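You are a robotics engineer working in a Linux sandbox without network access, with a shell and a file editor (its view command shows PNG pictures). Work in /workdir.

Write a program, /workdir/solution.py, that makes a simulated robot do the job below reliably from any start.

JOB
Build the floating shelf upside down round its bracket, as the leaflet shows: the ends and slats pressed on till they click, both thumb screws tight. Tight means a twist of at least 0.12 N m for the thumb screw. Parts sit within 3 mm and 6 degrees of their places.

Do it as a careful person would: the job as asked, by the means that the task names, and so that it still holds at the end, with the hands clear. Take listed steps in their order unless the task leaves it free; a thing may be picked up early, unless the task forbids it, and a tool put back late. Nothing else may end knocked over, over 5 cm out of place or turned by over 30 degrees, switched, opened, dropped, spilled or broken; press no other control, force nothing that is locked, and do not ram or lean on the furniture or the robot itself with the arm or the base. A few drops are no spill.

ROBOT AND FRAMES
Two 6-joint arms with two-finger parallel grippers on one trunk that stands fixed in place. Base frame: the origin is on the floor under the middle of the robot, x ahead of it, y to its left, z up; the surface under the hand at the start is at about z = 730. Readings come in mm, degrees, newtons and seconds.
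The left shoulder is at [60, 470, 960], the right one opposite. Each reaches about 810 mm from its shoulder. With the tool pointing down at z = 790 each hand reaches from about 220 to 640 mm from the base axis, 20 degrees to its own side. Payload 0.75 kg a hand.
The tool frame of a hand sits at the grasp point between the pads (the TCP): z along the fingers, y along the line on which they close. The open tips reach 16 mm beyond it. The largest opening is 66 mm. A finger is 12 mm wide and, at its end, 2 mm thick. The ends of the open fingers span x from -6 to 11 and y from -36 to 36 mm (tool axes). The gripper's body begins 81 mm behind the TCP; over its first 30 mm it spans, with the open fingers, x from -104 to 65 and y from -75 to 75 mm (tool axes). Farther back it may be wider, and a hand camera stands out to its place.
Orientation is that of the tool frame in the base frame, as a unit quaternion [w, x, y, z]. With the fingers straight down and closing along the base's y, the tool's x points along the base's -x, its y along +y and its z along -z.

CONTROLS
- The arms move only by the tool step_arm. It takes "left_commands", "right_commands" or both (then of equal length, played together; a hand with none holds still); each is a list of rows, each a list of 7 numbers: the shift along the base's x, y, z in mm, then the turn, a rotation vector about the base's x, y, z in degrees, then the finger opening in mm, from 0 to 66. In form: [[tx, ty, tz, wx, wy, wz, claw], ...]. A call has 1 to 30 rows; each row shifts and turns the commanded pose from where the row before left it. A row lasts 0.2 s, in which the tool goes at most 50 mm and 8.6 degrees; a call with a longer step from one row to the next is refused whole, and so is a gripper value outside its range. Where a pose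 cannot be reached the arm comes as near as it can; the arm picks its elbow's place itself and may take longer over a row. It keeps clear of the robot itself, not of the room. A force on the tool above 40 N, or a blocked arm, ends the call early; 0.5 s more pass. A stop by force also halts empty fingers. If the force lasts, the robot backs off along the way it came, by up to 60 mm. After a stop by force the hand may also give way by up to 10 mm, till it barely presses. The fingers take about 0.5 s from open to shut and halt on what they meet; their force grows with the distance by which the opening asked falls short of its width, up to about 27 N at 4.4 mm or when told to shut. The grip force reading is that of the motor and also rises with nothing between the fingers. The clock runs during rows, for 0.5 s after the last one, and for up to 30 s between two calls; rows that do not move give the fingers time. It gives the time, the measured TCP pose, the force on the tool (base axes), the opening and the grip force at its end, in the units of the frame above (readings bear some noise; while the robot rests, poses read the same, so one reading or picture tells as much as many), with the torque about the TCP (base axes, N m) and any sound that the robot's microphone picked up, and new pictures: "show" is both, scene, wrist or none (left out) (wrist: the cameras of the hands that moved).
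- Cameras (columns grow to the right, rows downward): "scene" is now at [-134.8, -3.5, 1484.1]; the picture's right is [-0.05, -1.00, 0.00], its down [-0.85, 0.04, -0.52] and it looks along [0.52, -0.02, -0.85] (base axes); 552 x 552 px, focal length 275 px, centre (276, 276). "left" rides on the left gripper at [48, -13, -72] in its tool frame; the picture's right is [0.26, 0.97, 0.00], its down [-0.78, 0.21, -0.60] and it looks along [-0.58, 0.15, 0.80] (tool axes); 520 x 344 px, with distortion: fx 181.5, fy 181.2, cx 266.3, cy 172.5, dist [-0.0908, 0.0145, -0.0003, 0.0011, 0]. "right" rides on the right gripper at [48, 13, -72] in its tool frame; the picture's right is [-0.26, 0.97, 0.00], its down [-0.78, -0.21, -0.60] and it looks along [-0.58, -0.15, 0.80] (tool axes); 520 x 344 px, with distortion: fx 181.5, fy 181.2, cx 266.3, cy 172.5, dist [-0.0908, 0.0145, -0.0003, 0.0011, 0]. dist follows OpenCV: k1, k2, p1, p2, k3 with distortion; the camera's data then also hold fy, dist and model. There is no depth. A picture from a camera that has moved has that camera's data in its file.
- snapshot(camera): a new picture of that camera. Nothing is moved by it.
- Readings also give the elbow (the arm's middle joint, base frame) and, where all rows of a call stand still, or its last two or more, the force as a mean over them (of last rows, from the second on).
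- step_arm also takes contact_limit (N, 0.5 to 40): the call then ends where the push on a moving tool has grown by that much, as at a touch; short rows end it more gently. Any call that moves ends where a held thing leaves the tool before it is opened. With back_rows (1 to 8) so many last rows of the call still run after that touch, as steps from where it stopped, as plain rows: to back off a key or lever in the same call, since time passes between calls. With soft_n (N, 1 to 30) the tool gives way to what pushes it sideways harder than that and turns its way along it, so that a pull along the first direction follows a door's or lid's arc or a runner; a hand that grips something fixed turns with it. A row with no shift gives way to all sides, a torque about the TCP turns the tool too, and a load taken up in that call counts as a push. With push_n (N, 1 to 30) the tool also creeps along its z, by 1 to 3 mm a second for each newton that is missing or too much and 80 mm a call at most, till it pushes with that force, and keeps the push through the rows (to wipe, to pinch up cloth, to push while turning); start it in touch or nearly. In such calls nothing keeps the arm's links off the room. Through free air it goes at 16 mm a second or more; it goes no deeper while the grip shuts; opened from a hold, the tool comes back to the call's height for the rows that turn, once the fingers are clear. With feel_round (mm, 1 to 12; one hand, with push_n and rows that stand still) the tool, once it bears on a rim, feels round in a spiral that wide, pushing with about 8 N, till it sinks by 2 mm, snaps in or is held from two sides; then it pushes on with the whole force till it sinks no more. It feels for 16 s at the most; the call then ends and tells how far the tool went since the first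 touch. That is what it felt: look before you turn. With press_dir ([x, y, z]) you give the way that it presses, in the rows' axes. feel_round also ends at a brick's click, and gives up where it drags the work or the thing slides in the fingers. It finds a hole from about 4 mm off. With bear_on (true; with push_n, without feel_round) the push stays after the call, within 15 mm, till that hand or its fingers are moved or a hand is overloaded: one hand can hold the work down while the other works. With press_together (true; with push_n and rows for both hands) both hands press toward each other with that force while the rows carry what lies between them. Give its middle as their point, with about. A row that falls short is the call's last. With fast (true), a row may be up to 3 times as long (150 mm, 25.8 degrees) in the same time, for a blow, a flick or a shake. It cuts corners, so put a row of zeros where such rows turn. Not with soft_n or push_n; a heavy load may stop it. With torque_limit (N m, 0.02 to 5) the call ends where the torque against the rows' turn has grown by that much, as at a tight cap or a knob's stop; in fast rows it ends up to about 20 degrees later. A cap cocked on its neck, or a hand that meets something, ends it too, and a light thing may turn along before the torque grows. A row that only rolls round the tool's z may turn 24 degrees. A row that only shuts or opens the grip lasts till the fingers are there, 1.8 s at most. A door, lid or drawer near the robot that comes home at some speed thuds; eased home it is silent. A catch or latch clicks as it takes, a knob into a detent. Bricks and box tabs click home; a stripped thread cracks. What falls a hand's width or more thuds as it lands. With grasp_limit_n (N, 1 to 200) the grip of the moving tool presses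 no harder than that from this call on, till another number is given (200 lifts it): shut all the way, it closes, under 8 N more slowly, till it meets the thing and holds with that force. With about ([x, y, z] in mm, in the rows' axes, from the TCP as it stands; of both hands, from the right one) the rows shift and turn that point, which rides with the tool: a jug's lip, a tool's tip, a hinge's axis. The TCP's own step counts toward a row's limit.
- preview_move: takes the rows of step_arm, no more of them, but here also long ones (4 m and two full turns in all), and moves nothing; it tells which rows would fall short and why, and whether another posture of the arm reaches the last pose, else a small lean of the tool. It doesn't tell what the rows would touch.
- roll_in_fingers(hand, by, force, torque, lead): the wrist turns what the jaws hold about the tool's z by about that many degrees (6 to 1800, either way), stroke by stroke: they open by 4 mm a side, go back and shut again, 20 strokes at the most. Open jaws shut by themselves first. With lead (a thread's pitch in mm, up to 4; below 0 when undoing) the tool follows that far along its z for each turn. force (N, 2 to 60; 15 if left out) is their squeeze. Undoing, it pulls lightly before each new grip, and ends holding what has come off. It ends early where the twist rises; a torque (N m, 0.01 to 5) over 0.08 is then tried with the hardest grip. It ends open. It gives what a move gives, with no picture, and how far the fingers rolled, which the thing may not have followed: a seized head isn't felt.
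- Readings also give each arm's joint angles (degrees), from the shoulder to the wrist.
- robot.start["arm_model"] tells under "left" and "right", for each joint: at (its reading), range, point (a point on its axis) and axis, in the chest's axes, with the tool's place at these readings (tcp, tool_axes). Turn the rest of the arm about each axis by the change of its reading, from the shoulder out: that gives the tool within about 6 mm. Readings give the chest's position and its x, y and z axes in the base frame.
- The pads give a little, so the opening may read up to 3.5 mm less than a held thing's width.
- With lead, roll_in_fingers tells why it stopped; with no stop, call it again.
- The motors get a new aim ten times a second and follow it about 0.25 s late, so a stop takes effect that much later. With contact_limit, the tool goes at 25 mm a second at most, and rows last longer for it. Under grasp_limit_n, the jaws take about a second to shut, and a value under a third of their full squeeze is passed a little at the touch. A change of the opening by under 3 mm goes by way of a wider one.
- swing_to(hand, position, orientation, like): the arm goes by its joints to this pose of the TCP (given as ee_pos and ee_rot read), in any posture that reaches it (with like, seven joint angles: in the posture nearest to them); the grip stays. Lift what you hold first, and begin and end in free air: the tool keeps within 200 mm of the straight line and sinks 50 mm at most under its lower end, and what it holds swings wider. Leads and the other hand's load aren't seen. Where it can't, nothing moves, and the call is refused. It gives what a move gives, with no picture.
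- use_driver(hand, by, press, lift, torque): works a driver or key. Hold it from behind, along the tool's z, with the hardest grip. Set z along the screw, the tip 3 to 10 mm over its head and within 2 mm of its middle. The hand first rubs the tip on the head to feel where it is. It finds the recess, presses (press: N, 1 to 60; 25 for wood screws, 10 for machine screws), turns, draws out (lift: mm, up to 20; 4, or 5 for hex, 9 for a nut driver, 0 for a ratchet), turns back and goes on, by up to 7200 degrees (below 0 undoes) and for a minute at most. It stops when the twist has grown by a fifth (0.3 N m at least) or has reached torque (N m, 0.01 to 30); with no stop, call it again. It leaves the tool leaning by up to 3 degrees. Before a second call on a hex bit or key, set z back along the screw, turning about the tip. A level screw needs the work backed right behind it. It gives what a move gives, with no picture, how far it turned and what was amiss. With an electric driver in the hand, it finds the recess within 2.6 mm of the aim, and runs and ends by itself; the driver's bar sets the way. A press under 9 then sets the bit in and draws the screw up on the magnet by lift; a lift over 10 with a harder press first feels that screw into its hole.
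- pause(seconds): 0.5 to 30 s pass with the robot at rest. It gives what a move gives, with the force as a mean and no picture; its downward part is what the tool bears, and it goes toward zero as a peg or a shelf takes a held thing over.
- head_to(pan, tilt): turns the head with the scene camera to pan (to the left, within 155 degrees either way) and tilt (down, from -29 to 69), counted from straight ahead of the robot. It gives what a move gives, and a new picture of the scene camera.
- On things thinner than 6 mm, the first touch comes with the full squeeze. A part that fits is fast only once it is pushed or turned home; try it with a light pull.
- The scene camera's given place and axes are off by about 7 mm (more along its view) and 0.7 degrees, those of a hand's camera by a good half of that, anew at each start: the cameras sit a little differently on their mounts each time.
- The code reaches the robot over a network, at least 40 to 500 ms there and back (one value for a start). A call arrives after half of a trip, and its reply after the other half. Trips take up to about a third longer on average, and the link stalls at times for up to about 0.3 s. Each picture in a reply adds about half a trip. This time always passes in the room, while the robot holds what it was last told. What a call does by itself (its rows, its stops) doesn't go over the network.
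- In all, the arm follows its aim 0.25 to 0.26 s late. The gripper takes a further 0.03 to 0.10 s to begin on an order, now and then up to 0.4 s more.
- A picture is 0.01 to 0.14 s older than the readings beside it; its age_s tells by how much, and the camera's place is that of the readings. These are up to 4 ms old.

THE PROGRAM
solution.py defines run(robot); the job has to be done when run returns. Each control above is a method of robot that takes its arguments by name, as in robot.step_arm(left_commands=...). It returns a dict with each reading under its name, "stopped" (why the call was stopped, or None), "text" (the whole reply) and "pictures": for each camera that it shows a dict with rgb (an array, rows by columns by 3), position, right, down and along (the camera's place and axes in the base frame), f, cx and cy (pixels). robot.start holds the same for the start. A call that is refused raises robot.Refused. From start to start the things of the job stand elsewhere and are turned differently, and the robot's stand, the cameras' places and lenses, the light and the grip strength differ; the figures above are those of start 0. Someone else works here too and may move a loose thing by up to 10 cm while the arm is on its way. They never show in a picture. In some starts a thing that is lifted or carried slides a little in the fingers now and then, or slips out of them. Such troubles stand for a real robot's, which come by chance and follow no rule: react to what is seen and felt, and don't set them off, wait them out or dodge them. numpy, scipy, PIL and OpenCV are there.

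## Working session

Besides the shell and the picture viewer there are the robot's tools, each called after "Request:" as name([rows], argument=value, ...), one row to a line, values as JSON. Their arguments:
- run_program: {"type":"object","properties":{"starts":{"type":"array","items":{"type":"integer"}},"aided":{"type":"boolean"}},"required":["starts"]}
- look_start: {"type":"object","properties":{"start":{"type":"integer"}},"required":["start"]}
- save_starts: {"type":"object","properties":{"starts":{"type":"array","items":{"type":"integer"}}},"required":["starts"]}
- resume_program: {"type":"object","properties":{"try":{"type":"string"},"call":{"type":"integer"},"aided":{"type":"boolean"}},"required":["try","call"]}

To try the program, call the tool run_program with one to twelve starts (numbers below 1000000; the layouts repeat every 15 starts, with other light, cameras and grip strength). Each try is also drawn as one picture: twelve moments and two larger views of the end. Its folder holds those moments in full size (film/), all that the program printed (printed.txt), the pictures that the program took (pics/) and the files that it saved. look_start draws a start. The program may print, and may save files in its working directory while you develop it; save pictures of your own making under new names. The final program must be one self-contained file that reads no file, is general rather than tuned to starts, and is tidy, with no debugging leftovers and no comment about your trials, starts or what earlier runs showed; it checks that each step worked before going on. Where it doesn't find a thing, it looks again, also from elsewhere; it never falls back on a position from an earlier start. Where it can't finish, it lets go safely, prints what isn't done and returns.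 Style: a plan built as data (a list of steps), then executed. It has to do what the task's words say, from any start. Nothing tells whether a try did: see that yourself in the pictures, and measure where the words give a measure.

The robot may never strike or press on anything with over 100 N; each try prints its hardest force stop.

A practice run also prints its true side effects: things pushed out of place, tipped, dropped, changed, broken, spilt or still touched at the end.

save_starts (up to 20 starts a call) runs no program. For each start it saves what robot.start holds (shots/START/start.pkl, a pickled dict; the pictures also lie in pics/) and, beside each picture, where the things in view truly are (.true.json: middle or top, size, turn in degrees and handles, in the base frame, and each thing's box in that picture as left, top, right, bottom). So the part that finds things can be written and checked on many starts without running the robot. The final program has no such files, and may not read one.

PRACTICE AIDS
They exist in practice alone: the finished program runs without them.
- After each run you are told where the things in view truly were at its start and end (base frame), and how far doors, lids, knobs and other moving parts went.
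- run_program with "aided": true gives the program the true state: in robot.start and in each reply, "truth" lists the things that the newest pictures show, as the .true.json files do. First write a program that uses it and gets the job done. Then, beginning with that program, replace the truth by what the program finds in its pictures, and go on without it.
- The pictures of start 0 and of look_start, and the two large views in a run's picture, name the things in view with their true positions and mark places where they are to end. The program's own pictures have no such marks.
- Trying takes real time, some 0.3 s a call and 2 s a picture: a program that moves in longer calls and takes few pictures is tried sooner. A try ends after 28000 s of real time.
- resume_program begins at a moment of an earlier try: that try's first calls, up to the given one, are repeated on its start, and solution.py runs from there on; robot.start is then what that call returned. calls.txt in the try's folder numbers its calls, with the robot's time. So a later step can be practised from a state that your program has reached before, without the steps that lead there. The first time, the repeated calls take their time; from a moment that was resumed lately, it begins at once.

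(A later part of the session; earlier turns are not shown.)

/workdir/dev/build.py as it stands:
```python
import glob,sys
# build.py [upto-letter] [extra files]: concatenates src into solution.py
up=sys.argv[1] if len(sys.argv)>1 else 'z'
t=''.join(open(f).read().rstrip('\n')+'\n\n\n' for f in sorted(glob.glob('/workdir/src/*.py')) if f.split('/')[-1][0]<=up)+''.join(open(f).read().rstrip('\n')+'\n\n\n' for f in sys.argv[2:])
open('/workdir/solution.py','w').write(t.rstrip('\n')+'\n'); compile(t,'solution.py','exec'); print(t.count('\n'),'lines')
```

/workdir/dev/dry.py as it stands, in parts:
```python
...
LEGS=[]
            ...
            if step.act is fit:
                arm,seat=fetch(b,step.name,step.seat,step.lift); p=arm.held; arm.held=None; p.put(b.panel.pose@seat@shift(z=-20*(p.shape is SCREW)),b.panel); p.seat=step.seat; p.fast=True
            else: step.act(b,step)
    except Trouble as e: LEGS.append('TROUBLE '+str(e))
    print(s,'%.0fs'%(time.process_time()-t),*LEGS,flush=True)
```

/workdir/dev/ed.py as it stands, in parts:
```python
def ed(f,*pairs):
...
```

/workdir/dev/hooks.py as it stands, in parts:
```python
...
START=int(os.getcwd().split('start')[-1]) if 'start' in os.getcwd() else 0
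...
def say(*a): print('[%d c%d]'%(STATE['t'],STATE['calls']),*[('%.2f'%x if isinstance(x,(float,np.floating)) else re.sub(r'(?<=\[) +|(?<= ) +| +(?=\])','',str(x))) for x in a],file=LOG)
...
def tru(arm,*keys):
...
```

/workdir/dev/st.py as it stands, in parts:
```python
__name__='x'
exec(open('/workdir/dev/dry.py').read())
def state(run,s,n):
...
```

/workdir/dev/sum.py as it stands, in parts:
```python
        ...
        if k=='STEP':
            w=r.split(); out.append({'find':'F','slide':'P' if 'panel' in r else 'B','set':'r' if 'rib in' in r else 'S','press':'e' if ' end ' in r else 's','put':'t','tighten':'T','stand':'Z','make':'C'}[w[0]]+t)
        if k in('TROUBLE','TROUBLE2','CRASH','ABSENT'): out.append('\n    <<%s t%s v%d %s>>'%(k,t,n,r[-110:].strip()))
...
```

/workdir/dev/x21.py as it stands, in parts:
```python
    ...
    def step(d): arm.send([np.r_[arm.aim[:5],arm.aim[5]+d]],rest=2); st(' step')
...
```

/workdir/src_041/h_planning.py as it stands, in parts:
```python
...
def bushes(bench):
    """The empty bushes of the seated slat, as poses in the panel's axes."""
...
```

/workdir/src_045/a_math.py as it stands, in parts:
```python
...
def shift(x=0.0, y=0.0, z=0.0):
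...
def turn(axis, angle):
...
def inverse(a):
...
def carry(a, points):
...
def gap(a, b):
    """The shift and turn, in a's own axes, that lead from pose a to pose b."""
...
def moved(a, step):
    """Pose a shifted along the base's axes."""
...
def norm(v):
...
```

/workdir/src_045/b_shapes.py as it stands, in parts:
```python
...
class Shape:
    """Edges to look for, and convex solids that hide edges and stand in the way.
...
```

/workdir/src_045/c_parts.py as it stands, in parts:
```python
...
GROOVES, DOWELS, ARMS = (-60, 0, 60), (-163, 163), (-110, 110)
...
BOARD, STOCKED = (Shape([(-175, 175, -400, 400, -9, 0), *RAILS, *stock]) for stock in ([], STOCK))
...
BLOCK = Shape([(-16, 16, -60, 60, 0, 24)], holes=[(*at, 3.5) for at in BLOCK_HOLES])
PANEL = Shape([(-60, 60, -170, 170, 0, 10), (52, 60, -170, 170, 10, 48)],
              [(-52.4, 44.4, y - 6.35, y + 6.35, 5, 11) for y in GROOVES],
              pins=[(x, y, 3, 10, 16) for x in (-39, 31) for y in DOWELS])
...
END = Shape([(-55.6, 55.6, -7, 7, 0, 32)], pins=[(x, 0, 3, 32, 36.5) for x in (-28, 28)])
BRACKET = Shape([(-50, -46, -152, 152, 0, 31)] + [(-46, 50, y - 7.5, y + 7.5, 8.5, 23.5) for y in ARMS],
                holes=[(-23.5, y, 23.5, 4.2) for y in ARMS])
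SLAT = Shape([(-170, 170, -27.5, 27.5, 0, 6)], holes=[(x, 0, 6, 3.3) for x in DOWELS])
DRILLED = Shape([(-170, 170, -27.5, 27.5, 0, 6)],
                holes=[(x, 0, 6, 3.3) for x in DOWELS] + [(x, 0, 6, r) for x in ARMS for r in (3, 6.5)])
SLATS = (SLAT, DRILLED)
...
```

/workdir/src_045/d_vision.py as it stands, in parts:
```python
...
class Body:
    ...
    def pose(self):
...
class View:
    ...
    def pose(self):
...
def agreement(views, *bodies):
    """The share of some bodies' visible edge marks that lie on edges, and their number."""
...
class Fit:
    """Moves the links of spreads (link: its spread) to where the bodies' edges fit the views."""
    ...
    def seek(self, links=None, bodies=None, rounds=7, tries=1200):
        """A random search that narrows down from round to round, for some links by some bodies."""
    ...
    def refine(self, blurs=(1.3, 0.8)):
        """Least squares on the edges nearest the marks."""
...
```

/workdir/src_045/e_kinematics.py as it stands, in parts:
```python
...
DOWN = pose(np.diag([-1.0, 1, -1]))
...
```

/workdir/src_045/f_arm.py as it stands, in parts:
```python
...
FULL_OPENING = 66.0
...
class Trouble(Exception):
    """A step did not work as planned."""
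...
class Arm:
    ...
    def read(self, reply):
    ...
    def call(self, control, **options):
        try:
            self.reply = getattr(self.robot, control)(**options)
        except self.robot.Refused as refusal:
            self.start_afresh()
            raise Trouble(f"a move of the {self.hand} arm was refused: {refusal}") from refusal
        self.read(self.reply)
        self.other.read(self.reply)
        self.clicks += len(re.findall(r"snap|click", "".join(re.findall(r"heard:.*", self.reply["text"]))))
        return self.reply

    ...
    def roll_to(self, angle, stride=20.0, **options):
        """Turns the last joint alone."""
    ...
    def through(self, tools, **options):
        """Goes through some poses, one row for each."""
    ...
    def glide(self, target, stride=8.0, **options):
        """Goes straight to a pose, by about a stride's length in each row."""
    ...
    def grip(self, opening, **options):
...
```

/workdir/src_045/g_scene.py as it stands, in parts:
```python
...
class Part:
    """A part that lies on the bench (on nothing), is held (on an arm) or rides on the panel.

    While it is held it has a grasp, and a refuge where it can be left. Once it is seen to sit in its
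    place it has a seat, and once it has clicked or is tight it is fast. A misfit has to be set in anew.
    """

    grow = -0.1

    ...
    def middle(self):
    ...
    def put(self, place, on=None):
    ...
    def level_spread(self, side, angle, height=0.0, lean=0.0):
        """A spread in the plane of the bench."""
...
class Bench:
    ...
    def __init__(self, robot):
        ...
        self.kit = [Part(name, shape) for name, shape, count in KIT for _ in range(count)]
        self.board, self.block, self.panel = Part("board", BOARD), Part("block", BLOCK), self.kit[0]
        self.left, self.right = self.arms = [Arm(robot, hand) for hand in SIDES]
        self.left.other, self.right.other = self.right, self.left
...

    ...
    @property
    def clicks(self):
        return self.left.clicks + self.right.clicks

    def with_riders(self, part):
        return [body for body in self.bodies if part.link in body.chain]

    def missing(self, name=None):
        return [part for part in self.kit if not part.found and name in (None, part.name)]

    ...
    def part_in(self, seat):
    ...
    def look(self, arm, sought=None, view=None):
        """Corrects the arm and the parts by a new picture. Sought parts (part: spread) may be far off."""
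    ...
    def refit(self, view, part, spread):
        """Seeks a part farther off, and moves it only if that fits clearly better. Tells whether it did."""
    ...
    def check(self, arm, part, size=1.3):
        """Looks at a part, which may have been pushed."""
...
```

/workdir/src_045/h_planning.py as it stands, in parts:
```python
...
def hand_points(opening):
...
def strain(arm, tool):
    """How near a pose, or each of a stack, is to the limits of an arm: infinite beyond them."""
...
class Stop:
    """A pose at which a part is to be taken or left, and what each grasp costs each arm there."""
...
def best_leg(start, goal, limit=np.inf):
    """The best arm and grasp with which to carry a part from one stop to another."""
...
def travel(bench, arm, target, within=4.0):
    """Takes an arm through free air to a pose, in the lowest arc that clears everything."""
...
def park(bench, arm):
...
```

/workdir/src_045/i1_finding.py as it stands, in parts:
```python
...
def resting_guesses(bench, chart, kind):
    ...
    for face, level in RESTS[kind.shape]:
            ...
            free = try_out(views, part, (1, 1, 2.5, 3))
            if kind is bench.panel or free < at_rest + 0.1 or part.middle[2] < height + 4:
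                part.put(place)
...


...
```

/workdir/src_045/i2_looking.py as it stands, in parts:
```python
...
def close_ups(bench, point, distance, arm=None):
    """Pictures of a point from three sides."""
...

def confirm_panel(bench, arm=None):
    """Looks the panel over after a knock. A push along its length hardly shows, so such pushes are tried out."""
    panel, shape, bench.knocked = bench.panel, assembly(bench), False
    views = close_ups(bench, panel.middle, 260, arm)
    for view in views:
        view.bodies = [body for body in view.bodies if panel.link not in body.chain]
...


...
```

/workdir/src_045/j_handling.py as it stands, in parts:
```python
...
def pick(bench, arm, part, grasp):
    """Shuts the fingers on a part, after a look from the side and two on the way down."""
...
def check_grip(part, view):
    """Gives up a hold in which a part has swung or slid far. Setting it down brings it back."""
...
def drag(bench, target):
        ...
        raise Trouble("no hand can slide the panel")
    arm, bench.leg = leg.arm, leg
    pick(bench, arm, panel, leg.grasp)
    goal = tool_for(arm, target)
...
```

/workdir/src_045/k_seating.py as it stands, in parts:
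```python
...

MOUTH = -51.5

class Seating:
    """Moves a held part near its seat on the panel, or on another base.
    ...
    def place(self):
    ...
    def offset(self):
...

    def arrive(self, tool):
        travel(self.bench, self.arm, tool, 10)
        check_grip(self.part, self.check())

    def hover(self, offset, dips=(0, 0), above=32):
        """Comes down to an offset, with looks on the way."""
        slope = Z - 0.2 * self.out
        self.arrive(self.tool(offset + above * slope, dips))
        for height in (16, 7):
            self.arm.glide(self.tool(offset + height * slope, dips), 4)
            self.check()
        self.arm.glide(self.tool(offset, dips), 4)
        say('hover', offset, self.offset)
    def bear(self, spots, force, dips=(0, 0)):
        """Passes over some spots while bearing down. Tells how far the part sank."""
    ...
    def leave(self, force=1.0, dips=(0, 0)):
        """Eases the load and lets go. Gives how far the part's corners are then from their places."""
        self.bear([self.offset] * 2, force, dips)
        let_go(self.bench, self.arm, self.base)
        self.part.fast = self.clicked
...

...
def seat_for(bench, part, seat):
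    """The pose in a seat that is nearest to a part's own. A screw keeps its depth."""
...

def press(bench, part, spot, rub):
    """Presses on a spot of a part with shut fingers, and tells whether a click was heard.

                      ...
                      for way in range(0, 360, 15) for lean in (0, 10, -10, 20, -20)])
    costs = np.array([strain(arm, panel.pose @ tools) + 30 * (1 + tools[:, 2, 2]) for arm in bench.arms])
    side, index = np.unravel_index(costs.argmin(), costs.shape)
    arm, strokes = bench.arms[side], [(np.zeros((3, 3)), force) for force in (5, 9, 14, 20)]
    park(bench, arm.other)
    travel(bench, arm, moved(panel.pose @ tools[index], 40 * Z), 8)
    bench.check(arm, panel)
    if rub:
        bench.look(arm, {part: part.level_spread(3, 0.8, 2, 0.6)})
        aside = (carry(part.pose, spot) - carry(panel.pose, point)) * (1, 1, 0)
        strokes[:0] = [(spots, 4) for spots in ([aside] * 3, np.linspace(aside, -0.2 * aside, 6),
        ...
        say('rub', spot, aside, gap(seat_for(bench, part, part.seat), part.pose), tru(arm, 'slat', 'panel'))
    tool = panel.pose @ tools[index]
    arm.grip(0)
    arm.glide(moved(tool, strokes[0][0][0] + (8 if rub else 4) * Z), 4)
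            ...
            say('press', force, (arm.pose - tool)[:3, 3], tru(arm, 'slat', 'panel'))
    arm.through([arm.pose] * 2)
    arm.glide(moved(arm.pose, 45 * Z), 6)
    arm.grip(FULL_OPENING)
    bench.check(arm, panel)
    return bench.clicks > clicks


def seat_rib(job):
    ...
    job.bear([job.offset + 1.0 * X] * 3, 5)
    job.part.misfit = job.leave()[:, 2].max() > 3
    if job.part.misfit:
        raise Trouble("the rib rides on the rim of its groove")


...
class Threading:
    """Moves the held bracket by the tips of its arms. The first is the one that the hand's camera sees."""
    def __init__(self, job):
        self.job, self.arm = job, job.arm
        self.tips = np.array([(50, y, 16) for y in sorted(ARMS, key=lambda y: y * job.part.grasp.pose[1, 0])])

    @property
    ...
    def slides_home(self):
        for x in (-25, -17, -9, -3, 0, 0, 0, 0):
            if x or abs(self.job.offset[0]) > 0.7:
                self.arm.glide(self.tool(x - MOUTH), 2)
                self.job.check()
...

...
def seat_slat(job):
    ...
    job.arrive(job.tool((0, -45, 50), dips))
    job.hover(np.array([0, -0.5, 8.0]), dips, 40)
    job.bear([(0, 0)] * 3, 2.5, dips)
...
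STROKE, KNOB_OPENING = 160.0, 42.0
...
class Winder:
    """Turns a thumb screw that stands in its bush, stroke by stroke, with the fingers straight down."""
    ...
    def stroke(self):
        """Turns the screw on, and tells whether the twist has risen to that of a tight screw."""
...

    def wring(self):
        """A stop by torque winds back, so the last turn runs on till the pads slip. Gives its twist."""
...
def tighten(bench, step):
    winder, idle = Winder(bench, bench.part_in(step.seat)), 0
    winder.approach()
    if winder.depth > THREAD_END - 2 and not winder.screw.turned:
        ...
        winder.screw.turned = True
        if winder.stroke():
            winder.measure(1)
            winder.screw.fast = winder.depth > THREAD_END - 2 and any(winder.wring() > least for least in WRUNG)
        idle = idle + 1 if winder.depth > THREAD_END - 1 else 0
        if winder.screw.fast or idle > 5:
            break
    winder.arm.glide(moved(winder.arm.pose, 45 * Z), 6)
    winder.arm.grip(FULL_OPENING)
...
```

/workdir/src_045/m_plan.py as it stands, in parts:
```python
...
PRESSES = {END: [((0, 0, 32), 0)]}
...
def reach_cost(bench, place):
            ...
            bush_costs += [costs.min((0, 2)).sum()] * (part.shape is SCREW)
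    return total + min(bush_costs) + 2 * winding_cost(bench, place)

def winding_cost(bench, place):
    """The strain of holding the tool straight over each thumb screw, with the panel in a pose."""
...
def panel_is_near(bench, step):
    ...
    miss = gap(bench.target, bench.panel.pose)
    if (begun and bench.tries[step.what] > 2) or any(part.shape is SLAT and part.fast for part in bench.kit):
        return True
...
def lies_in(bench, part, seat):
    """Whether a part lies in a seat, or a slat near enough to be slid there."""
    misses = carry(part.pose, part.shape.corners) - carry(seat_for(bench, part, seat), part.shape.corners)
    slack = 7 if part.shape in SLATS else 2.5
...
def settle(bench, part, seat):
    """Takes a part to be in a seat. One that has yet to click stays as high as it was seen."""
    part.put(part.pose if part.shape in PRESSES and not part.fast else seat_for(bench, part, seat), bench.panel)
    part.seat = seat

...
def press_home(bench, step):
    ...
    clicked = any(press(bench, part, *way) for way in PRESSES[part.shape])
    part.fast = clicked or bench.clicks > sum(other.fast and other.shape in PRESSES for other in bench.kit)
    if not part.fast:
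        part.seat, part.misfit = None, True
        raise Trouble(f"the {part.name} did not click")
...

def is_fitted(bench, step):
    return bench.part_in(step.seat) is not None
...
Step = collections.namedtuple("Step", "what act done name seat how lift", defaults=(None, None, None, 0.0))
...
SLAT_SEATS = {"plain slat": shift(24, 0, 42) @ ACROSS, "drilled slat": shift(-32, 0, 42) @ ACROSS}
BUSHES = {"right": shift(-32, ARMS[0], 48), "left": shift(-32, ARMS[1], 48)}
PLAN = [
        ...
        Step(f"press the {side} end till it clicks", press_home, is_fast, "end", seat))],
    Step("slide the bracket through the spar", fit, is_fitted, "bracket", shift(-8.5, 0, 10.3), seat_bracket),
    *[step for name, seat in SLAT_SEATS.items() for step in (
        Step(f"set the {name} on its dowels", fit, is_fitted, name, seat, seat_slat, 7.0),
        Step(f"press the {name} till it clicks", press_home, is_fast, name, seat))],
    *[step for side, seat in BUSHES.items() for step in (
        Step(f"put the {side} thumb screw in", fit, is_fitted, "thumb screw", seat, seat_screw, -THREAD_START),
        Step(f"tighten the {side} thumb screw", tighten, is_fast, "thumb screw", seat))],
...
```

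```bash
cd /workdir; cat > /tmp/e.py <<'E'
exec(open('/workdir/dev/ed.py').read())
ed('i1_', 'or part.middle[2] < height + 4:', 'or abs(part.middle[2] - height) < 2.5:')
ed('c_', '''BRACKET = Shape(''', '''BRACKET_HOLES = [(-22.7, y, 23.5) for y in ARMS]
BRACKET = Shape(''', '''holes=[(-23.5, y, 23.5, 4.2) for y in ARMS])''', '''holes=[(*at, 4.0) for at in BRACKET_HOLES])''')
ed('f_', '''        self.clicks += len(re.findall(r"snap|click", "".join(re.findall(r"heard:.*", self.reply["text"]))))
''', '''        heard = " ".join(re.findall(r"heard:.*", self.reply["text"]))
        self.clicks += len(re.findall(r"snap|click", heard)) - heard.count("pop")
''')
ed('g_', '''place it has a seat, and once it has clicked or is tight it is fast. A misfit has to be set in anew.''',
 '''place it has a seat, and once it has clicked, is lined up or is tight it is fast. A misfit has to
    be set in anew.''',
 '''        self.board, self.block, self.panel = Part("board", BOARD), Part("block", BLOCK), self.kit[0]
''', '''        self.board, self.block = Part("board", BOARD), Part("block", BLOCK)
        self.panel, self.bracket, self.drilled = (self.missing(name)[0] for name in ("panel", "bracket", "drilled slat"))
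''',
 '''    def clicks(self):
        return self.left.clicks + self.right.clicks
''', '''    def clicks(self):
        """How many parts were heard to click on, less those that were heard to pop off."""
        return self.left.clicks + self.right.clicks

    @property
    def clicked(self):
        return [part for part in self.kit if part.fast and part.shape in (END, *SLATS)]
''')
ed('i2_', '''def confirm_panel(bench, arm=None):''', '''def locate(bench, part, spread):
    """Fits a part that is roughly known to pictures from three sides."""
    views = close_ups(bench, part.middle, 220)
    Fit(views, [part], {part.link: part.level_spread(*spread)}).seek().refine()
    say('located', part.name, gap(part.seat, part.link.value), agreement(views, part), tru(bench.left, part.name, 'panel'))


def confirm_panel(bench, arm=None):''',
'''    views = close_ups(bench, panel.middle, 260, arm)
''', '''    bench.bracket.fast &= bench.drilled.fast
    views = close_ups(bench, panel.middle, 260, arm)
''')
ed('j_', '''    arm, bench.leg = leg.arm, leg
    pick(bench, arm, panel''', '''    arm, bench.leg, bench.bracket.fast = leg.arm, leg, False
    pick(bench, arm, panel''')
ed('k_', 'MOUTH = -51.5', 'MOUTH = -50.4',
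'''    def arrive(self, tool):
        travel(self.bench, self.arm, tool, 10)
        check_grip(self.part, self.check())

    def hover(self, offset, dips=(0, 0), above=32):
        """Comes down to an offset, with looks on the way."""
        slope = Z - 0.2 * self.out
        self.arrive(self.tool(offset + above * slope, dips))
        for height in (16, 7):
            self.arm.glide(self.tool(offset + height * slope, dips), 4)
            self.check()
''', '''    def arrive(self, tool, doubt=1.3):
        travel(self.bench, self.arm, tool, 10)
        check_grip(self.part, self.check(doubt))

    def hover(self, offset, dips=(0, 0), above=32, doubt=1.3):
        """Comes down to an offset, with looks on the way. The doubt is that about the base's place."""
        slope = Z - 0.2 * self.out
        self.arrive(self.tool(offset + above * slope, dips), doubt)
        for height in (16, 7):
            self.arm.glide(self.tool(offset + height * slope, dips), 4)
            self.check(doubt)
''',
'''        self.bear([self.offset] * 2, force, dips)
        let_go''', '''        if force:
            self.bear([self.offset] * 2, force, dips)
        let_go''',
'''        raise
    job.leave()
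''', '''        raise
    job.leave(0)


def lined_up(bench):
    """Looks the bracket over, and tells whether its holes will lie under the bushes."""
    bracket = bench.bracket
    locate(bench, bracket, (2.5, 0.7))
    return norm(carry(bracket.link.value, BRACKET_HOLES) - carry(bracket.seat, BRACKET_HOLES)).max() < 1.8


def slide_again(bench):
    """Takes the bracket where it lies in the spar's windows, and slides it to its seat."""
    bracket = bench.bracket
    leg = best_leg(Stop(bench, bracket, bracket.pose), Stop(bench, bracket, bench.panel.pose @ bracket.seat))
    if leg.arm is None:
        raise Trouble("no hand reaches the bracket")
    pick(bench, leg.arm, bracket, leg.grasp)
    bracket.refuge, job = None, Seating(bench, leg.arm, bracket.seat)
    job.check()
    Threading(job).slides_home()
    job.leave(0)
''',
'''        for x in (-25, -17, -9, -3, 0, 0, 0, 0):
            if x or abs(self.job.offset[0]) > 0.7:
''', '''        for x in [x for x in (-25, -17, -9, -3) if x > self.job.offset[0]] + [0] * 4:
            if x or abs(self.reach + MOUTH).max() > 0.9:
''',
'''    job.hover(np.array([0, -0.5, 8.0]), dips, 40)''', '''    job.hover(np.array([0, -0.5, 8.0]), dips, 40, 0.4)''',
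'''def press(bench, part, spot, rub):''', '''def easiest(bench, tools):
    """The arm that takes one of some poses on the panel most easily, and that pose."""
    costs = np.array([strain(arm, bench.panel.pose @ tools) + 30 * (1 + tools[:, 2, 2]) for arm in bench.arms])
    side, index = np.unravel_index(costs.argmin(), costs.shape)
    return bench.arms[side], tools[index]


def come_over(bench, arm, tool):
    """Brings an empty hand above a pose on the panel, and looks at the panel from there."""
    park(bench, arm.other)
    travel(bench, arm, moved(bench.panel.pose @ tool, 40 * Z), 8)
    bench.check(arm, bench.panel)


def draw_off(bench, arm):
    arm.glide(moved(arm.pose, 45 * Z), 6)
    arm.grip(FULL_OPENING)
    bench.check(arm, bench.panel)


def push_flush(bench, y):
    """Pushes one side of the bracket's plate flush with the panel's edge, with shut fingers from outside."""
    tools = np.array([turn(Y, -lean) @ turn(Z, way) @ DOWN for way in range(0, 360, 15) for lean in (28, 36)])
    tips = hand_points(0)[hand_points(0)[:, 2] > 16]
    for tool in tools:
        tool[:3, 3] = (PANEL.low[0], y, 26) - max(carry(tool, tips), key=lambda tip: tip[0])
    arm, tool = easiest(bench, tools)
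    come_over(bench, arm, shift(-18) @ tool)
    arm.grip(0)
    arm.glide(bench.panel.pose @ shift(-14) @ tool, 5)
    bench.check(arm, bench.panel, 0.4)
    for x in (-8, 0, -18):
        arm.glide(bench.panel.pose @ shift(x) @ tool, 1.5, rest=1)
        say('flush', x, gap(bench.panel.pose @ tool, arm.pose), tru(arm, 'bracket', 'panel'))
    draw_off(bench, arm)


def press(bench, part, spot, rub):''',
'''    costs = np.array([strain(arm, panel.pose @ tools) + 30 * (1 + tools[:, 2, 2]) for arm in bench.arms])
    side, index = np.unravel_index(costs.argmin(), costs.shape)
    arm, strokes = bench.arms[side], [(np.zeros((3, 3)), force) for force in (5, 9, 14, 20)]
    park(bench, arm.other)
    travel(bench, arm, moved(panel.pose @ tools[index], 40 * Z), 8)
    bench.check(arm, panel)
    if rub:
        bench.look(arm, {part: part.level_spread(3, 0.8, 2, 0.6)})
''', '''    (arm, tool), strokes = easiest(bench, tools), [(np.zeros((3, 3)), force) for force in (5, 9, 14, 20)]
    if rub:
        locate(bench, part, (6, 1.5, 3, 2))
    come_over(bench, arm, tool)
    if rub:
        bench.refit(bench.look(arm, {part: part.level_spread(3, 0.8, 2, 0.6)}), part, (8, 2, 2, 0.6, 0.6, 0.8))
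''',
'''    tool = panel.pose @ tools[index]
''', '''    tool = panel.pose @ tool
''',
'''    arm.through([arm.pose] * 2)
    arm.glide(moved(arm.pose, 45 * Z), 6)
    arm.grip(FULL_OPENING)
    bench.check(arm, panel)
''', '''    arm.through([arm.pose] * 2)
    draw_off(bench, arm)
''',
'''    def wring(self):''', '''    def unwind(self, strokes):
        for _ in range(strokes):
            self.arm.roll_to(STROKE)
            self.grip()
            self.arm.roll_to(-STROKE)
            self.arm.grip(KNOB_OPENING)

    def wring(self):''',
'''    winder, idle = Winder(bench, bench.part_in(step.seat)), 0
''', '''    """Turns a thumb screw till it is tight. One that misses its hole lifts the slat off, and is turned back."""
    winder, idle, clicks = Winder(bench, bench.part_in(step.seat)), 0, bench.clicks
''',
'''        if winder.stroke():
''', '''        if winder.stroke() and bench.clicks >= clicks:
''',
'''        if winder.screw.fast or idle > 5:
            break
''', '''        if winder.screw.fast or idle > 5 or bench.clicks < clicks:
            break
    if bench.clicks < clicks:
        winder.screw.fast = bench.drilled.fast = bench.bracket.fast = False
        winder.unwind(3)
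''')
ed('m_', '''    return total + min(bush_costs) + 2 * winding_cost(bench, place)''',
'''    return total + min(bush_costs) + winding_cost(bench, place) + min(winding_cost(bench, place @ shift(12)), 6)''',
'''any(part.shape is SLAT and part.fast for part in bench.kit):''', '''any(part.shape in SLATS and part.seat is not None for part in bench.kit):''',
'''bench.clicks > sum(other.fast and other.shape in PRESSES for other in bench.kit)
    if not part.fast:
''', '''bench.clicks > len(bench.clicked)
    if not part.fast:
        locate(bench, part, (6, 1.5, 3, 2))
''',
'''def is_fitted(bench, step):''', '''def line_up(bench, step):
    bench.bracket.fast = lined_up(bench)
    if not bench.bracket.fast:
        slide_again(bench)
    settle(bench, bench.bracket, step.seat)


def needs_no_lining_up(bench, step):
    return bench.bracket.fast or bench.tries[step.what] > 3 or bench.drilled.on is bench.panel


def push_bracket(bench, _):
    """Under its slat the bracket is hardly seen, so one that may have been pushed out is pushed back."""
    for y in ARMS:
        push_flush(bench, y)
    bench.bracket.fast = True


def needs_no_push(bench, step):
    return bench.bracket.fast or bench.tries[step.what] > 1


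def is_fitted(bench, step):''',
'''BUSHES = {''', '''BRACKET_SEAT = shift(-9.6, 0, 10.3)
BUSHES = {''',
'''"bracket", shift(-8.5, 0, 10.3), seat_bracket),
''', '''"bracket", BRACKET_SEAT, seat_bracket),
    Step("line the bracket up", line_up, needs_no_lining_up, "bracket", BRACKET_SEAT),
''',
'''press_home, is_fast, name, seat))],
    *[step for side, seat in BUSHES''', '''press_home, is_fast, name, seat))],
    Step("push the bracket flush", push_bracket, needs_no_push),
    *[step for side, seat in BUSHES''')
E
python /tmp/e.py && python dev/build.py z dev/hooks.py
```

```text
3007 lines
```

```bash
cd /workdir; cat > /tmp/e.py <<'E'
exec(open('/workdir/dev/ed.py').read())
ed('k_', 'MOUTH = -50.4', 'MOUTH, TIPS = -50.4, np.array([(50, y, 16) for y in ARMS])',
'''        self.tips = np.array([(50, y, 16) for y in sorted(ARMS, key=lambda y: y * job.part.grasp.pose[1, 0])])
''', '''        self.tips = TIPS[np.argsort(TIPS[:, 1] * job.part.grasp.pose[1, 0])]
''',
'''    bracket.refuge, job = None, Seating(bench, leg.arm, bracket.seat)
''', '''    job = Seating(bench, leg.arm, bracket.seat)
    bracket.seat = bracket.refuge = None
''',
'''    job.check()
    Threading(job).slides_home()
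    job.leave(0)
''', '''    job.check()
    Threading(job).slides_home()
    job.leave(0)
    bracket.seat = job.seat
''')
ed('m_', '''    """Whether a part lies in a seat, or a slat near enough to be slid there."""
''', '''    """Whether a part lies in a seat, or a slat or the bracket near enough to be slid there."""
    if part.shape is BRACKET:
        misses = carry(inverse(bench.panel.pose @ seat) @ part.pose, TIPS) - TIPS
        return ((misses > (MOUTH + 3, -8, -8)) & (misses < 8)).all()
''',
'''    """Takes a part to be in a seat. One that has yet to click stays as high as it was seen."""
    part.put(part.pose if part.shape in PRESSES and not part.fast else seat_for(bench, part, seat), bench.panel)
''', '''    """Takes a part to be in a seat. One that has yet to click or to be lined up stays as it was seen."""
    unsure = part.shape in (*PRESSES, BRACKET) and not part.fast
    part.put(part.pose if unsure else seat_for(bench, part, seat), bench.panel)
''',
'''def line_up(bench, step):''', '''def line_up(bench, _):''',
'''        slide_again(bench)
    settle(bench, bench.bracket, step.seat)
''', '''        slide_again(bench)
''')
open('/workdir/dev/hooks.py','a').write('''
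# ---- practice only: starts 3000..3999 leave the bracket short; 3500+ hide that from the look; 3750+ from the push too
if 3000<=START<4000:
    _home=Threading.slides_home; DID={}
    def _short(self):
        ok=_home(self)
        if ok and not DID:
            DID['x']=1; x,lag=[(-6,0),(-2,5),(3,0),(-14,2)][START%4] if START<3500 else (-5.5,0)
            self.arm.glide(self.tool(x-MOUTH,lag=lag),1.5,rest=1); say('SHORT',x,lag,tru(self.arm,'bracket','panel'))
        return ok
    Threading.slides_home=_short
    if START>=3500:
        _lined=lined_up
        def lined_up(bench): _lined(bench); return True
    if 3500<=START<3750:
        _press=press
        def press(bench,part,*a):
            r=_press(bench,part,*a)
            if part.shape is DRILLED and r and 'y' not in DID: DID['y']=1; bench.bracket.fast=False
            return r
''')
ed('/workdir/dev/dry.py', '''            else: step.act(b,step)''', '''            elif step.act is line_up: LEGS.append('REGRIP%.0f'%best_leg(Stop(b,b.bracket,b.bracket.pose),Stop(b,b.bracket,b.bracket.pose)).cost)
            else: step.act(b,step)''', '''p.seat=step.seat; p.fast=True
''', '''p.seat=step.seat; p.fast=True
                if p is b.bracket: LEGS.append('REGRIP%.0f'%best_leg(Stop(b,b.bracket,b.bracket.pose),Stop(b,b.bracket,b.bracket.pose)).cost)
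''')
ed('/workdir/dev/sum.py', "'make':'C'}", "'make':'C','line':'L','push':'U'}")
E
python /tmp/e.py && python dev/build.py z dev/hooks.py; export OMP_NUM_THREADS=1 OPENBLAS_NUM_THREADS=1; (timeout 500 python dev/dry.py 0 1 2 3 4 5 6 > /tmp/d1 2>&1 & timeout 500 python dev/dry.py 7 8 9 10 11 12 13 14 > /tmp/d2 2>&1; wait); cat /tmp/d1 /tmp/d2
```

```text
3032 lines
0 29s t:L4>(144,295) DRAG5:3 r:L5>(-112,32) r:R1 r:L3 r:L1 s:L3 e:L5>(-112,0) e:R1 e:L1 b:R2 REGRIP2 p:R2 d:R1 t:L5 t:L2
1 28s r:L2>(-112,0) t:L4>(144,295) DRAG-30:3 r:R1 r:L1 r:L1 s:L2 e:L5>(-112,16) e:R1 e:L1 b:L2 REGRIP2 p:R4 d:R2 t:L2 t:L2
2 26s t:L4>(144,355) DRAG-30:8 r:L5>(-112,0) r:R1 r:L3 r:L1 s:L4 e:L5>(-112,0) e:R1 e:L1 b:R2 REGRIP2 p:R4 d:R2 t:L7 t:L3
3 13s r:L2>(-112,0) DRAG-30:8 r:R1 r:L3 r:L1 s:L4 e:L5>(-112,16) e:R1 e:L1 b:R2 REGRIP2 p:R4 d:R2 t:L6 t:L2
4 36s e:L2>(-48,208) DRAG-30:8 r:L5>(-112,16) r:R1 r:L3 r:L1 PASSs:L23>(-16,304) s:L4 e:L4>(-112,16) e:R1 e:L1 b:R2 REGRIP2 p:R4 d:R2 t:L6 t:L2
5 22s r:L2>(-112,272) DRAG-30:8 PASSr:L16>(-112,16) r:R1 r:L3 r:L1 s:L4 e:L5>(-112,0) e:R1 e:L1 b:R2 REGRIP2 p:R4 d:R2 t:L6 t:L2
6 32s DRAG35:4 r:L5>(-112,32) r:R1 r:L5>(-112,32) r:R1 r:L2 s:L5 e:L6>(-112,16) e:R1 e:L1 b:R2 REGRIP2 p:R3 d:R2 t:L5>(-16,144) t:R2 t:L1
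7 50s b:R5>(-104,27) DRAG35:4 r:L5>(-112,48) r:R1 r:L6>(-112,32) r:R1 r:L2 s:L5 e:L5>(-112,48) e:R1 e:L1 b:R2 REGRIP2 p:R3 d:R2 t:L6>(-16,144) t:R2 t:L8
8 43s t:L5>(144,355) t:L6>(144,295) DRAG-30:3 r:L5>(-96,176) r:R1 r:L5>(-112,176) r:R1 r:L5>(-160,304) r:R2 s:R5 e:L4>(-112,240) e:R1 e:L3 b:R2 REGRIP2 p:R1 d:R1 t:L8>(-15,79) t:R1 t:L5
9 7s e:R2>(-112,-16) DRAG35:2 r:R2 r:L5 r:L2 s:L4 e:R1 e:L1 b:R2 REGRIP2 p:R2 d:R1 t:L7 t:L2
10 47s b:R6>(-104,-27) DRAG-30:8 r:L5>(-112,0) r:R1 r:L3 r:L2 s:L4 e:L5>(-112,-16) e:R1 e:L1 b:R2 REGRIP2 p:R4 d:R2 PASSt:R9 t:L1
11 52s DRAG35:2 r:L5>(-112,32) r:R1 r:L5 r:L2 s:L4 e:L5>(-160,240) e:R1 e:L1 b:R2 REGRIP2 p:R2 d:R1 PASSt:R9 t:L2
12 18s DRAG10:6 r:L5>(-112,32) r:R1 r:L5 r:L2 s:L5 e:L5>(-112,0) e:R1 e:L1 b:R2 REGRIP2 p:R4 d:R2 t:L6 t:L1
13 26s DRAG60:4 s:R6>(112,-16) r:R1 r:L5 r:L2 s:R4 e:L6>(-96,192) e:R1 e:L1 b:R2 REGRIP2 p:R4 d:R2 t:L7 t:L2
14 32s t:L3>(144,295) e:L2>(32,304) t:L4>(144,355) DRAG5:3 PASSr:R16>(-112,16) r:R1 r:L3 r:L1 s:L3 e:L5>(-112,0) e:R1 e:L1 b:R2 REGRIP2 p:R2 d:R1 t:L7 t:L2
```

Request:
run_program(starts=[3000,3001,3002,3003,3504,3757,2002,81], aided=true)

```text
start 3000: the program ran to its end; ended at 1767 s after 1015 calls; force stops 0; side effects: none; picture: runs/046_start3000/film.png
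truly, at the start (base frame, mm): notched rib middle [412.0, 195.0, 757.0], turned -92.0 degrees; notched rib middle [304.0, 247.0, 757.0], turned -4.0 degrees; notched rib middle [352.0, 295.0, 757.0], turned -175.0 degrees; long spar middle [425.0, 165.0, 755.0], turned 0.0 degrees; wall bracket middle [323.0, -50.0, 754.0], turned -90.0 degrees; shelf end piece middle [459.0, 255.0, 758.0], turned 96.0 degrees; shelf end piece middle [465.0, 295.0, 758.0], turned -88.0 degrees; plain slat middle [425.0, -388.0, 754.0], turned 0.0 degrees; drilled slat middle [425.0, -298.0, 754.0], turned 0.0 degrees; thumb screw middle [436.0, 348.0, 754.0], turned -176.0 degrees; thumb screw middle [418.0, -34.0, 754.0], turned -84.0 degrees; floating shelf parts board middle [425.0, -50.0, 746.0], turned -90.0 degrees; shelf top panel middle [524.0, -50.0, 763.0], turned -90.0 degrees
truly, at the end (base frame, mm): long spar middle [436.0, -40.0, 765.0], turned -90.0 degrees; wall bracket middle [431.0, -40.0, 764.0], turned -90.0 degrees; shelf end piece middle [437.0, -202.0, 768.0], turned 90.0 degrees; shelf end piece middle [436.0, 124.0, 768.0], turned 90.0 degrees; plain slat middle [464.0, -39.0, 784.0], turned -90.0 degrees; drilled slat middle [408.0, -39.0, 784.0], turned -90.0 degrees; thumb screw middle [409.0, -149.0, 783.0], turned 168.0 degrees; thumb screw middle [408.0, 71.0, 783.0], turned -71.0 degrees; round foot middle [520.0, -545.0, 739.0], turned -90.0 degrees; finial collar middle [520.0, -625.0, 735.0], turned -90.0 degrees; ball bead middle [520.0, -715.0, 744.0], turned -90.0 degrees; tapered stem middle [610.0, -545.0, 741.0], turned -90.0 degrees; candle cup middle [610.0, -625.0, 747.0], turned -90.0 degrees
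Could not slide the panel within reach of both hands: the left arm was stopped: stopped in row 1 (left hand): the held thing left the tool; the commanded pose is now the measured one
Could not slide the panel within reach of both hands: the fingers missed the thumb screw
Could not slide the panel within reach of both hands: the right arm was stopped: stopped in row 8 (right hand): the held thing left the tool; the commanded pose is now the measured one
Could not set the left end on its dowels: the end has shifted in the fingers
While freeing a hand: the right arm was stopped: stopped in row 1 (left hand): the held thing left the tool; the commanded pose is now the measured one
Could not set the left end on its dowels: the left arm was stopped: stopped in row 8 (left hand): the held thing left the tool; the commanded pose is now the measured one
The shelf is built, and both thumb screws are tight.

start 3001: the program ran to its end; ended at 1300 s after 807 calls; force stops 0; side effects: none; picture: runs/046_start3001/film.png
truly, at the start (base frame, mm): notched rib middle [415.0, 118.0, 757.0], turned 180.0 degrees; notched rib middle [324.0, 368.0, 757.0], turned -90.0 degrees; notched rib middle [305.0, 402.0, 757.0], turned -91.0 degrees; long spar middle [425.0, 265.0, 755.0], turned 0.0 degrees; wall bracket middle [323.0, 50.0, 754.0], turned -90.0 degrees; shelf end piece middle [318.0, 329.0, 758.0], turned -90.0 degrees; shelf end piece middle [465.0, 395.0, 758.0], turned -88.0 degrees; plain slat middle [425.0, -288.0, 754.0], turned 0.0 degrees; drilled slat middle [425.0, -198.0, 754.0], turned 0.0 degrees; thumb screw middle [414.0, 232.0, 754.0], turned 92.0 degrees; thumb screw middle [513.0, 439.0, 754.0], turned -55.0 degrees; floating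 shelf parts board middle [425.0, 50.0, 746.0], turned -90.0 degrees; shelf top panel middle [524.0, 50.0, 763.0], turned -90.0 degrees; floating shelf leaflet middle [752.0, 94.0, 863.0], turned -96.0 degrees
truly, at the end (base frame, mm): wall bracket middle [429.0, 10.0, 764.0], turned -84.0 degrees; shelf end piece middle [451.0, -152.0, 768.0], turned -84.0 degrees; shelf end piece middle [418.0, 173.0, 768.0], turned -84.0 degrees; plain slat middle [462.0, 13.0, 784.0], turned -84.0 degrees; drilled slat middle [407.0, 8.0, 784.0], turned -84.0 degrees; thumb screw middle [395.0, 117.0, 783.0], turned -156.0 degrees; thumb screw middle [418.0, -102.0, 783.0], turned -93.0 degrees; finial collar middle [520.0, -525.0, 735.0], turned -90.0 degrees; round foot middle [520.0, -445.0, 739.0], turned -90.0 degrees; ball bead middle [520.0, -615.0, 744.0], turned -90.0 degrees; spacer ring middle [520.0, -695.0, 734.0], turned -90.0 degrees; candle cup middle [610.0, -525.0, 747.0], turned -90.0 degrees; tapered stem middle [610.0, -445.0, 741.0], turned -90.0 degrees
The shelf is built, and both thumb screws are tight.

start 3002: the program ran to its end; ended at 1350 s after 875 calls; force stops 0; side effects: none; picture: runs/046_start3002/film.png
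truly, at the start (base frame, mm): notched rib middle [370.0, 270.0, 757.0], turned -87.0 degrees; notched rib middle [374.0, 318.0, 757.0], turned -90.0 degrees; notched rib middle [378.0, 366.0, 757.0], turned -93.0 degrees; long spar middle [443.0, 221.0, 755.0], turned -178.0 degrees; wall bracket middle [373.0, 0.0, 754.0], turned -90.0 degrees; shelf end piece middle [515.0, 285.0, 758.0], turned -92.0 degrees; shelf end piece middle [555.0, 358.0, 758.0], turned 32.0 degrees; plain slat middle [475.0, -338.0, 754.0], turned 0.0 degrees; drilled slat middle [475.0, -248.0, 754.0], turned 0.0 degrees; thumb screw middle [484.0, 104.0, 754.0], turned -85.0 degrees; thumb screw middle [619.0, 295.0, 758.0], turned -90.0 degrees; floating shelf parts board middle [475.0, 0.0, 746.0], turned -90.0 degrees; shelf top panel middle [574.0, 0.0, 763.0], turned -90.0 degrees
truly, at the end (base frame, mm): long spar middle [486.0, -35.0, 765.0], turned 88.0 degrees; wall bracket middle [480.0, -35.0, 764.0], turned -92.0 degrees; shelf end piece middle [481.0, -198.0, 768.0], turned -91.0 degrees; shelf end piece middle [490.0, 128.0, 768.0], turned 88.0 degrees; plain slat middle [514.0, -35.0, 784.0], turned -92.0 degrees; drilled slat middle [458.0, -34.0, 784.0], turned 88.0 degrees; thumb screw middle [455.0, -144.0, 783.0], turned -66.0 degrees; thumb screw middle [461.0, 76.0, 783.0], turned -17.0 degrees; round foot middle [570.0, -495.0, 739.0], turned -90.0 degrees; finial collar middle [570.0, -575.0, 735.0], turned -90.0 degrees; ball bead middle [570.0, -665.0, 744.0], turned -90.0 degrees
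The shelf is built, and both thumb screws are tight.

start 3003: the program ran to its end; ended at 1614 s after 1004 calls; force stops 0; side effects: none; picture: runs/046_start3003/film.png
truly, at the start (base frame, mm): notched rib middle [370.0, 270.0, 757.0], turned -87.0 degrees; notched rib middle [466.0, 103.0, 757.0], turned 16.0 degrees; notched rib middle [409.0, 355.0, 757.0], turned 148.0 degrees; long spar middle [451.0, 219.0, 755.0], turned 180.0 degrees; wall bracket middle [373.0, 0.0, 754.0], turned -90.0 degrees; shelf end piece middle [515.0, 285.0, 758.0], turned -92.0 degrees; shelf end piece middle [555.0, 369.0, 758.0], turned 36.0 degrees; plain slat middle [475.0, -338.0, 754.0], turned 0.0 degrees; drilled slat middle [475.0, -248.0, 754.0], turned 0.0 degrees; thumb screw middle [450.0, 179.0, 754.0], turned 173.0 degrees; thumb screw middle [659.0, 238.0, 743.0], turned 8.0 degrees; floating shelf parts board middle [475.0, 0.0, 746.0], turned -90.0 degrees; shelf top panel middle [574.0, 0.0, 763.0], turned -90.0 degrees
truly, at the end (base frame, mm): long spar middle [488.0, -28.0, 765.0], turned -92.0 degrees; wall bracket middle [482.0, -28.0, 764.0], turned -92.0 degrees; shelf end piece middle [483.0, -191.0, 768.0], turned 88.0 degrees; shelf end piece middle [492.0, 135.0, 768.0], turned 88.0 degrees; plain slat middle [516.0, -29.0, 784.0], turned -92.0 degrees; drilled slat middle [460.0, -27.0, 784.0], turned -92.0 degrees; thumb screw middle [463.0, 83.0, 783.0], turned 90.0 degrees; round foot middle [570.0, -495.0, 739.0], turned -90.0 degrees; finial collar middle [570.0, -575.0, 735.0], turned -90.0 degrees; ball bead middle [570.0, -665.0, 744.0], turned -90.0 degrees
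Could not tighten the right thumb screw: the thumb screw did not get tight
The shelf is built, and both thumb screws are tight.

start 3504: the program ran to its end; ended at 1293 s after 744 calls; force stops 0; side effects: none; picture: runs/046_start3504/film.png
truly, at the start (base frame, mm): notched rib middle [311.0, 85.0, 757.0], turned 92.0 degrees; notched rib middle [324.0, 218.0, 757.0], turned -90.0 degrees; notched rib middle [555.0, 297.0, 757.0], turned 93.0 degrees; long spar middle [425.0, 115.0, 755.0], turned 0.0 degrees; wall bracket middle [323.0, -100.0, 754.0], turned -90.0 degrees; shelf end piece middle [415.0, -144.0, 758.0], turned -157.0 degrees; shelf end piece middle [474.0, 195.0, 758.0], turned -76.0 degrees; plain slat middle [425.0, -438.0, 754.0], turned 0.0 degrees; drilled slat middle [425.0, -348.0, 754.0], turned 0.0 degrees; thumb screw middle [609.0, 181.0, 745.0], turned 47.0 degrees; thumb screw middle [604.0, 126.0, 745.0], turned 119.0 degrees; floating shelf parts board middle [425.0, -100.0, 746.0], turned -90.0 degrees; shelf top panel middle [524.0, -100.0, 763.0], turned -90.0 degrees
truly, at the end (base frame, mm): long spar middle [431.0, -58.0, 765.0], turned -90.0 degrees; wall bracket middle [425.0, -58.0, 764.0], turned -90.0 degrees; shelf end piece middle [432.0, -220.0, 768.0], turned 91.0 degrees; plain slat middle [459.0, -57.0, 784.0], turned -90.0 degrees; drilled slat middle [403.0, -58.0, 784.0], turned 91.0 degrees; thumb screw middle [404.0, -168.0, 783.0], turned 93.0 degrees; thumb screw middle [402.0, 52.0, 783.0], turned -104.0 degrees; round foot middle [520.0, -595.0, 739.0], turned -90.0 degrees; finial collar middle [520.0, -675.0, 735.0], turned -90.0 degrees; tapered stem middle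 [610.0, -595.0, 741.0], turned -90.0 degrees; candle cup middle [610.0, -675.0, 747.0], turned -90.0 degrees
The shelf is built, and both thumb screws are tight.

start 3757: the program ran to its end; ended at 1782 s after 1065 calls; force stops 0; side effects: none; picture: runs/046_start3757/film.png
truly, at the start (base frame, mm): notched rib middle [381.0, 175.0, 757.0], turned 118.0 degrees; notched rib middle [371.0, 240.0, 757.0], turned 89.0 degrees; notched rib middle [404.0, 278.0, 757.0], turned -92.0 degrees; long spar middle [475.0, 115.0, 755.0], turned 0.0 degrees; wall bracket middle [376.0, -70.0, 754.0], turned -93.0 degrees; shelf end piece middle [547.0, 161.0, 758.0], turned 86.0 degrees; shelf end piece middle [515.0, 245.0, 758.0], turned -88.0 degrees; plain slat middle [475.0, -438.0, 754.0], turned 0.0 degrees; drilled slat middle [475.0, -348.0, 754.0], turned 0.0 degrees; thumb screw middle [655.0, 234.0, 743.0], turned 12.0 degrees; thumb screw middle [645.0, 294.0, 754.0], turned 131.0 degrees; floating shelf parts board middle [475.0, -100.0, 746.0], turned -90.0 degrees; shelf top panel middle [574.0, -100.0, 763.0], turned -90.0 degrees
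truly, at the end (base frame, mm): long spar middle [484.0, -82.0, 765.0], turned -92.0 degrees; wall bracket middle [477.0, -82.0, 764.0], turned -91.0 degrees; plain slat middle [512.0, -82.0, 784.0], turned -92.0 degrees; drilled slat middle [456.0, -81.0, 784.0], turned -92.0 degrees; thumb screw middle [456.0, 57.0, 799.0], turned 116.0 degrees; round foot middle [570.0, -595.0, 739.0], turned -90.0 degrees; finial collar middle [570.0, -675.0, 735.0], turned -90.0 degrees
Could not slide the bracket through the spar: the right arm was stopped: stopped in row 1 (right hand): the held thing left the tool; the commanded pose is now the measured one
Could not put the right thumb screw in: the right arm was stopped: stopped in row 1 (right hand): the held thing left the tool; the commanded pose is now the measured one
Could not tighten the left thumb screw: the fingers missed the thumb screw
Could not tighten the left thumb screw: the fingers missed the thumb screw
Could not tighten the left thumb screw: the fingers missed the thumb screw
Could not tighten the left thumb screw: the fingers missed the thumb screw
Could not tighten the left thumb screw: the fingers missed the thumb screw
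Could not tighten the left thumb screw: the fingers missed the thumb screw
Could not tighten the left thumb screw: the fingers missed the thumb screw
Could not tighten the left thumb screw: the fingers missed the thumb screw
Not done: tighten the left thumb screw

start 2002: the program ran to its end; ended at 1852 s after 1085 calls; force stops 0; side effects: none; picture: runs/046_start2002/film.png
truly, at the start (base frame, mm): notched rib middle [381.0, 175.0, 757.0], turned 118.0 degrees; notched rib middle [371.0, 240.0, 757.0], turned 89.0 degrees; notched rib middle [404.0, 278.0, 757.0], turned -92.0 degrees; long spar middle [475.0, 115.0, 755.0], turned 0.0 degrees; wall bracket middle [376.0, -70.0, 754.0], turned -93.0 degrees; shelf end piece middle [547.0, 161.0, 758.0], turned 86.0 degrees; shelf end piece middle [515.0, 245.0, 758.0], turned -88.0 degrees; plain slat middle [475.0, -438.0, 754.0], turned 0.0 degrees; drilled slat middle [475.0, -348.0, 754.0], turned 0.0 degrees; thumb screw middle [655.0, 235.0, 743.0], turned 12.0 degrees; thumb screw middle [645.0, 294.0, 754.0], turned 131.0 degrees; floating shelf parts board middle [475.0, -100.0, 746.0], turned -90.0 degrees; shelf top panel middle [574.0, -100.0, 763.0], turned -90.0 degrees
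truly, at the end (base frame, mm): wall bracket middle [483.0, -67.0, 764.0], turned -93.0 degrees; shelf end piece middle [498.0, 95.0, 768.0], turned 87.0 degrees; plain slat middle [517.0, -69.0, 784.0], turned -93.0 degrees; drilled slat middle [461.0, -66.0, 784.0], turned -93.0 degrees; thumb screw middle [649.0, 233.0, 751.0], turned -145.0 degrees; round foot middle [570.0, -595.0, 739.0], turned -90.0 degrees; finial collar middle [570.0, -675.0, 735.0], turned -90.0 degrees
Could not find the parts: not found: rib
Could not put the left thumb screw in: the left arm was stopped: it does not reach
While freeing a hand: the left arm was stopped: it does not reach
Could not put the left thumb screw in: the thumb screw is not where it was
Could not put the left thumb screw in: no hand can bring the thumb screw to its place
Could not put the left thumb screw in: no hand can bring the thumb screw to its place
Could not put the left thumb screw in: no hand can bring the thumb screw to its place
Could not put the left thumb screw in: no hand can bring the thumb screw to its place
Could not put the left thumb screw in: no hand can bring the thumb screw to its place
Could not put the left thumb screw in: no hand can bring the thumb screw to its place
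Not done: put the left thumb screw in; tighten the left thumb screw

start 81: the program ran to its end; ended at 1310 s after 843 calls; force stops 0; side effects: none; picture: runs/046_start81/film.png
truly, at the start (base frame, mm): notched rib middle [370.0, 170.0, 757.0], turned -87.0 degrees; notched rib middle [305.0, 268.0, 757.0], turned -7.0 degrees; notched rib middle [378.0, 266.0, 757.0], turned -93.0 degrees; long spar middle [475.0, 115.0, 755.0], turned 0.0 degrees; wall bracket middle [373.0, -100.0, 754.0], turned -90.0 degrees; shelf end piece middle [567.0, 298.0, 758.0], turned -89.0 degrees; shelf end piece middle [494.0, 187.0, 758.0], turned 80.0 degrees; plain slat middle [475.0, -438.0, 754.0], turned 0.0 degrees; drilled slat middle [475.0, -348.0, 754.0], turned 0.0 degrees; thumb screw middle [479.0, 294.0, 754.0], turned -11.0 degrees; thumb screw middle [545.0, 241.0, 754.0], turned 87.0 degrees; floating shelf parts board middle [475.0, -100.0, 746.0], turned -90.0 degrees; shelf top panel middle [574.0, -100.0, 763.0], turned -90.0 degrees
truly, at the end (base frame, mm): wall bracket middle [471.0, -68.0, 764.0], turned -88.0 degrees; shelf end piece middle [471.0, 96.0, 768.0], turned -89.0 degrees; shelf end piece middle [480.0, -230.0, 768.0], turned -88.0 degrees; plain slat middle [504.0, -67.0, 784.0], turned -88.0 degrees; drilled slat middle [448.0, -68.0, 784.0], turned -88.0 degrees; thumb screw middle [445.0, 42.0, 783.0], turned 161.0 degrees; thumb screw middle [451.0, -178.0, 783.0], turned 84.0 degrees; round foot middle [570.0, -595.0, 739.0], turned -90.0 degrees; finial collar middle [570.0, -675.0, 735.0], turned -90.0 degrees
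The shelf is built, and both thumb screws are tight.
```

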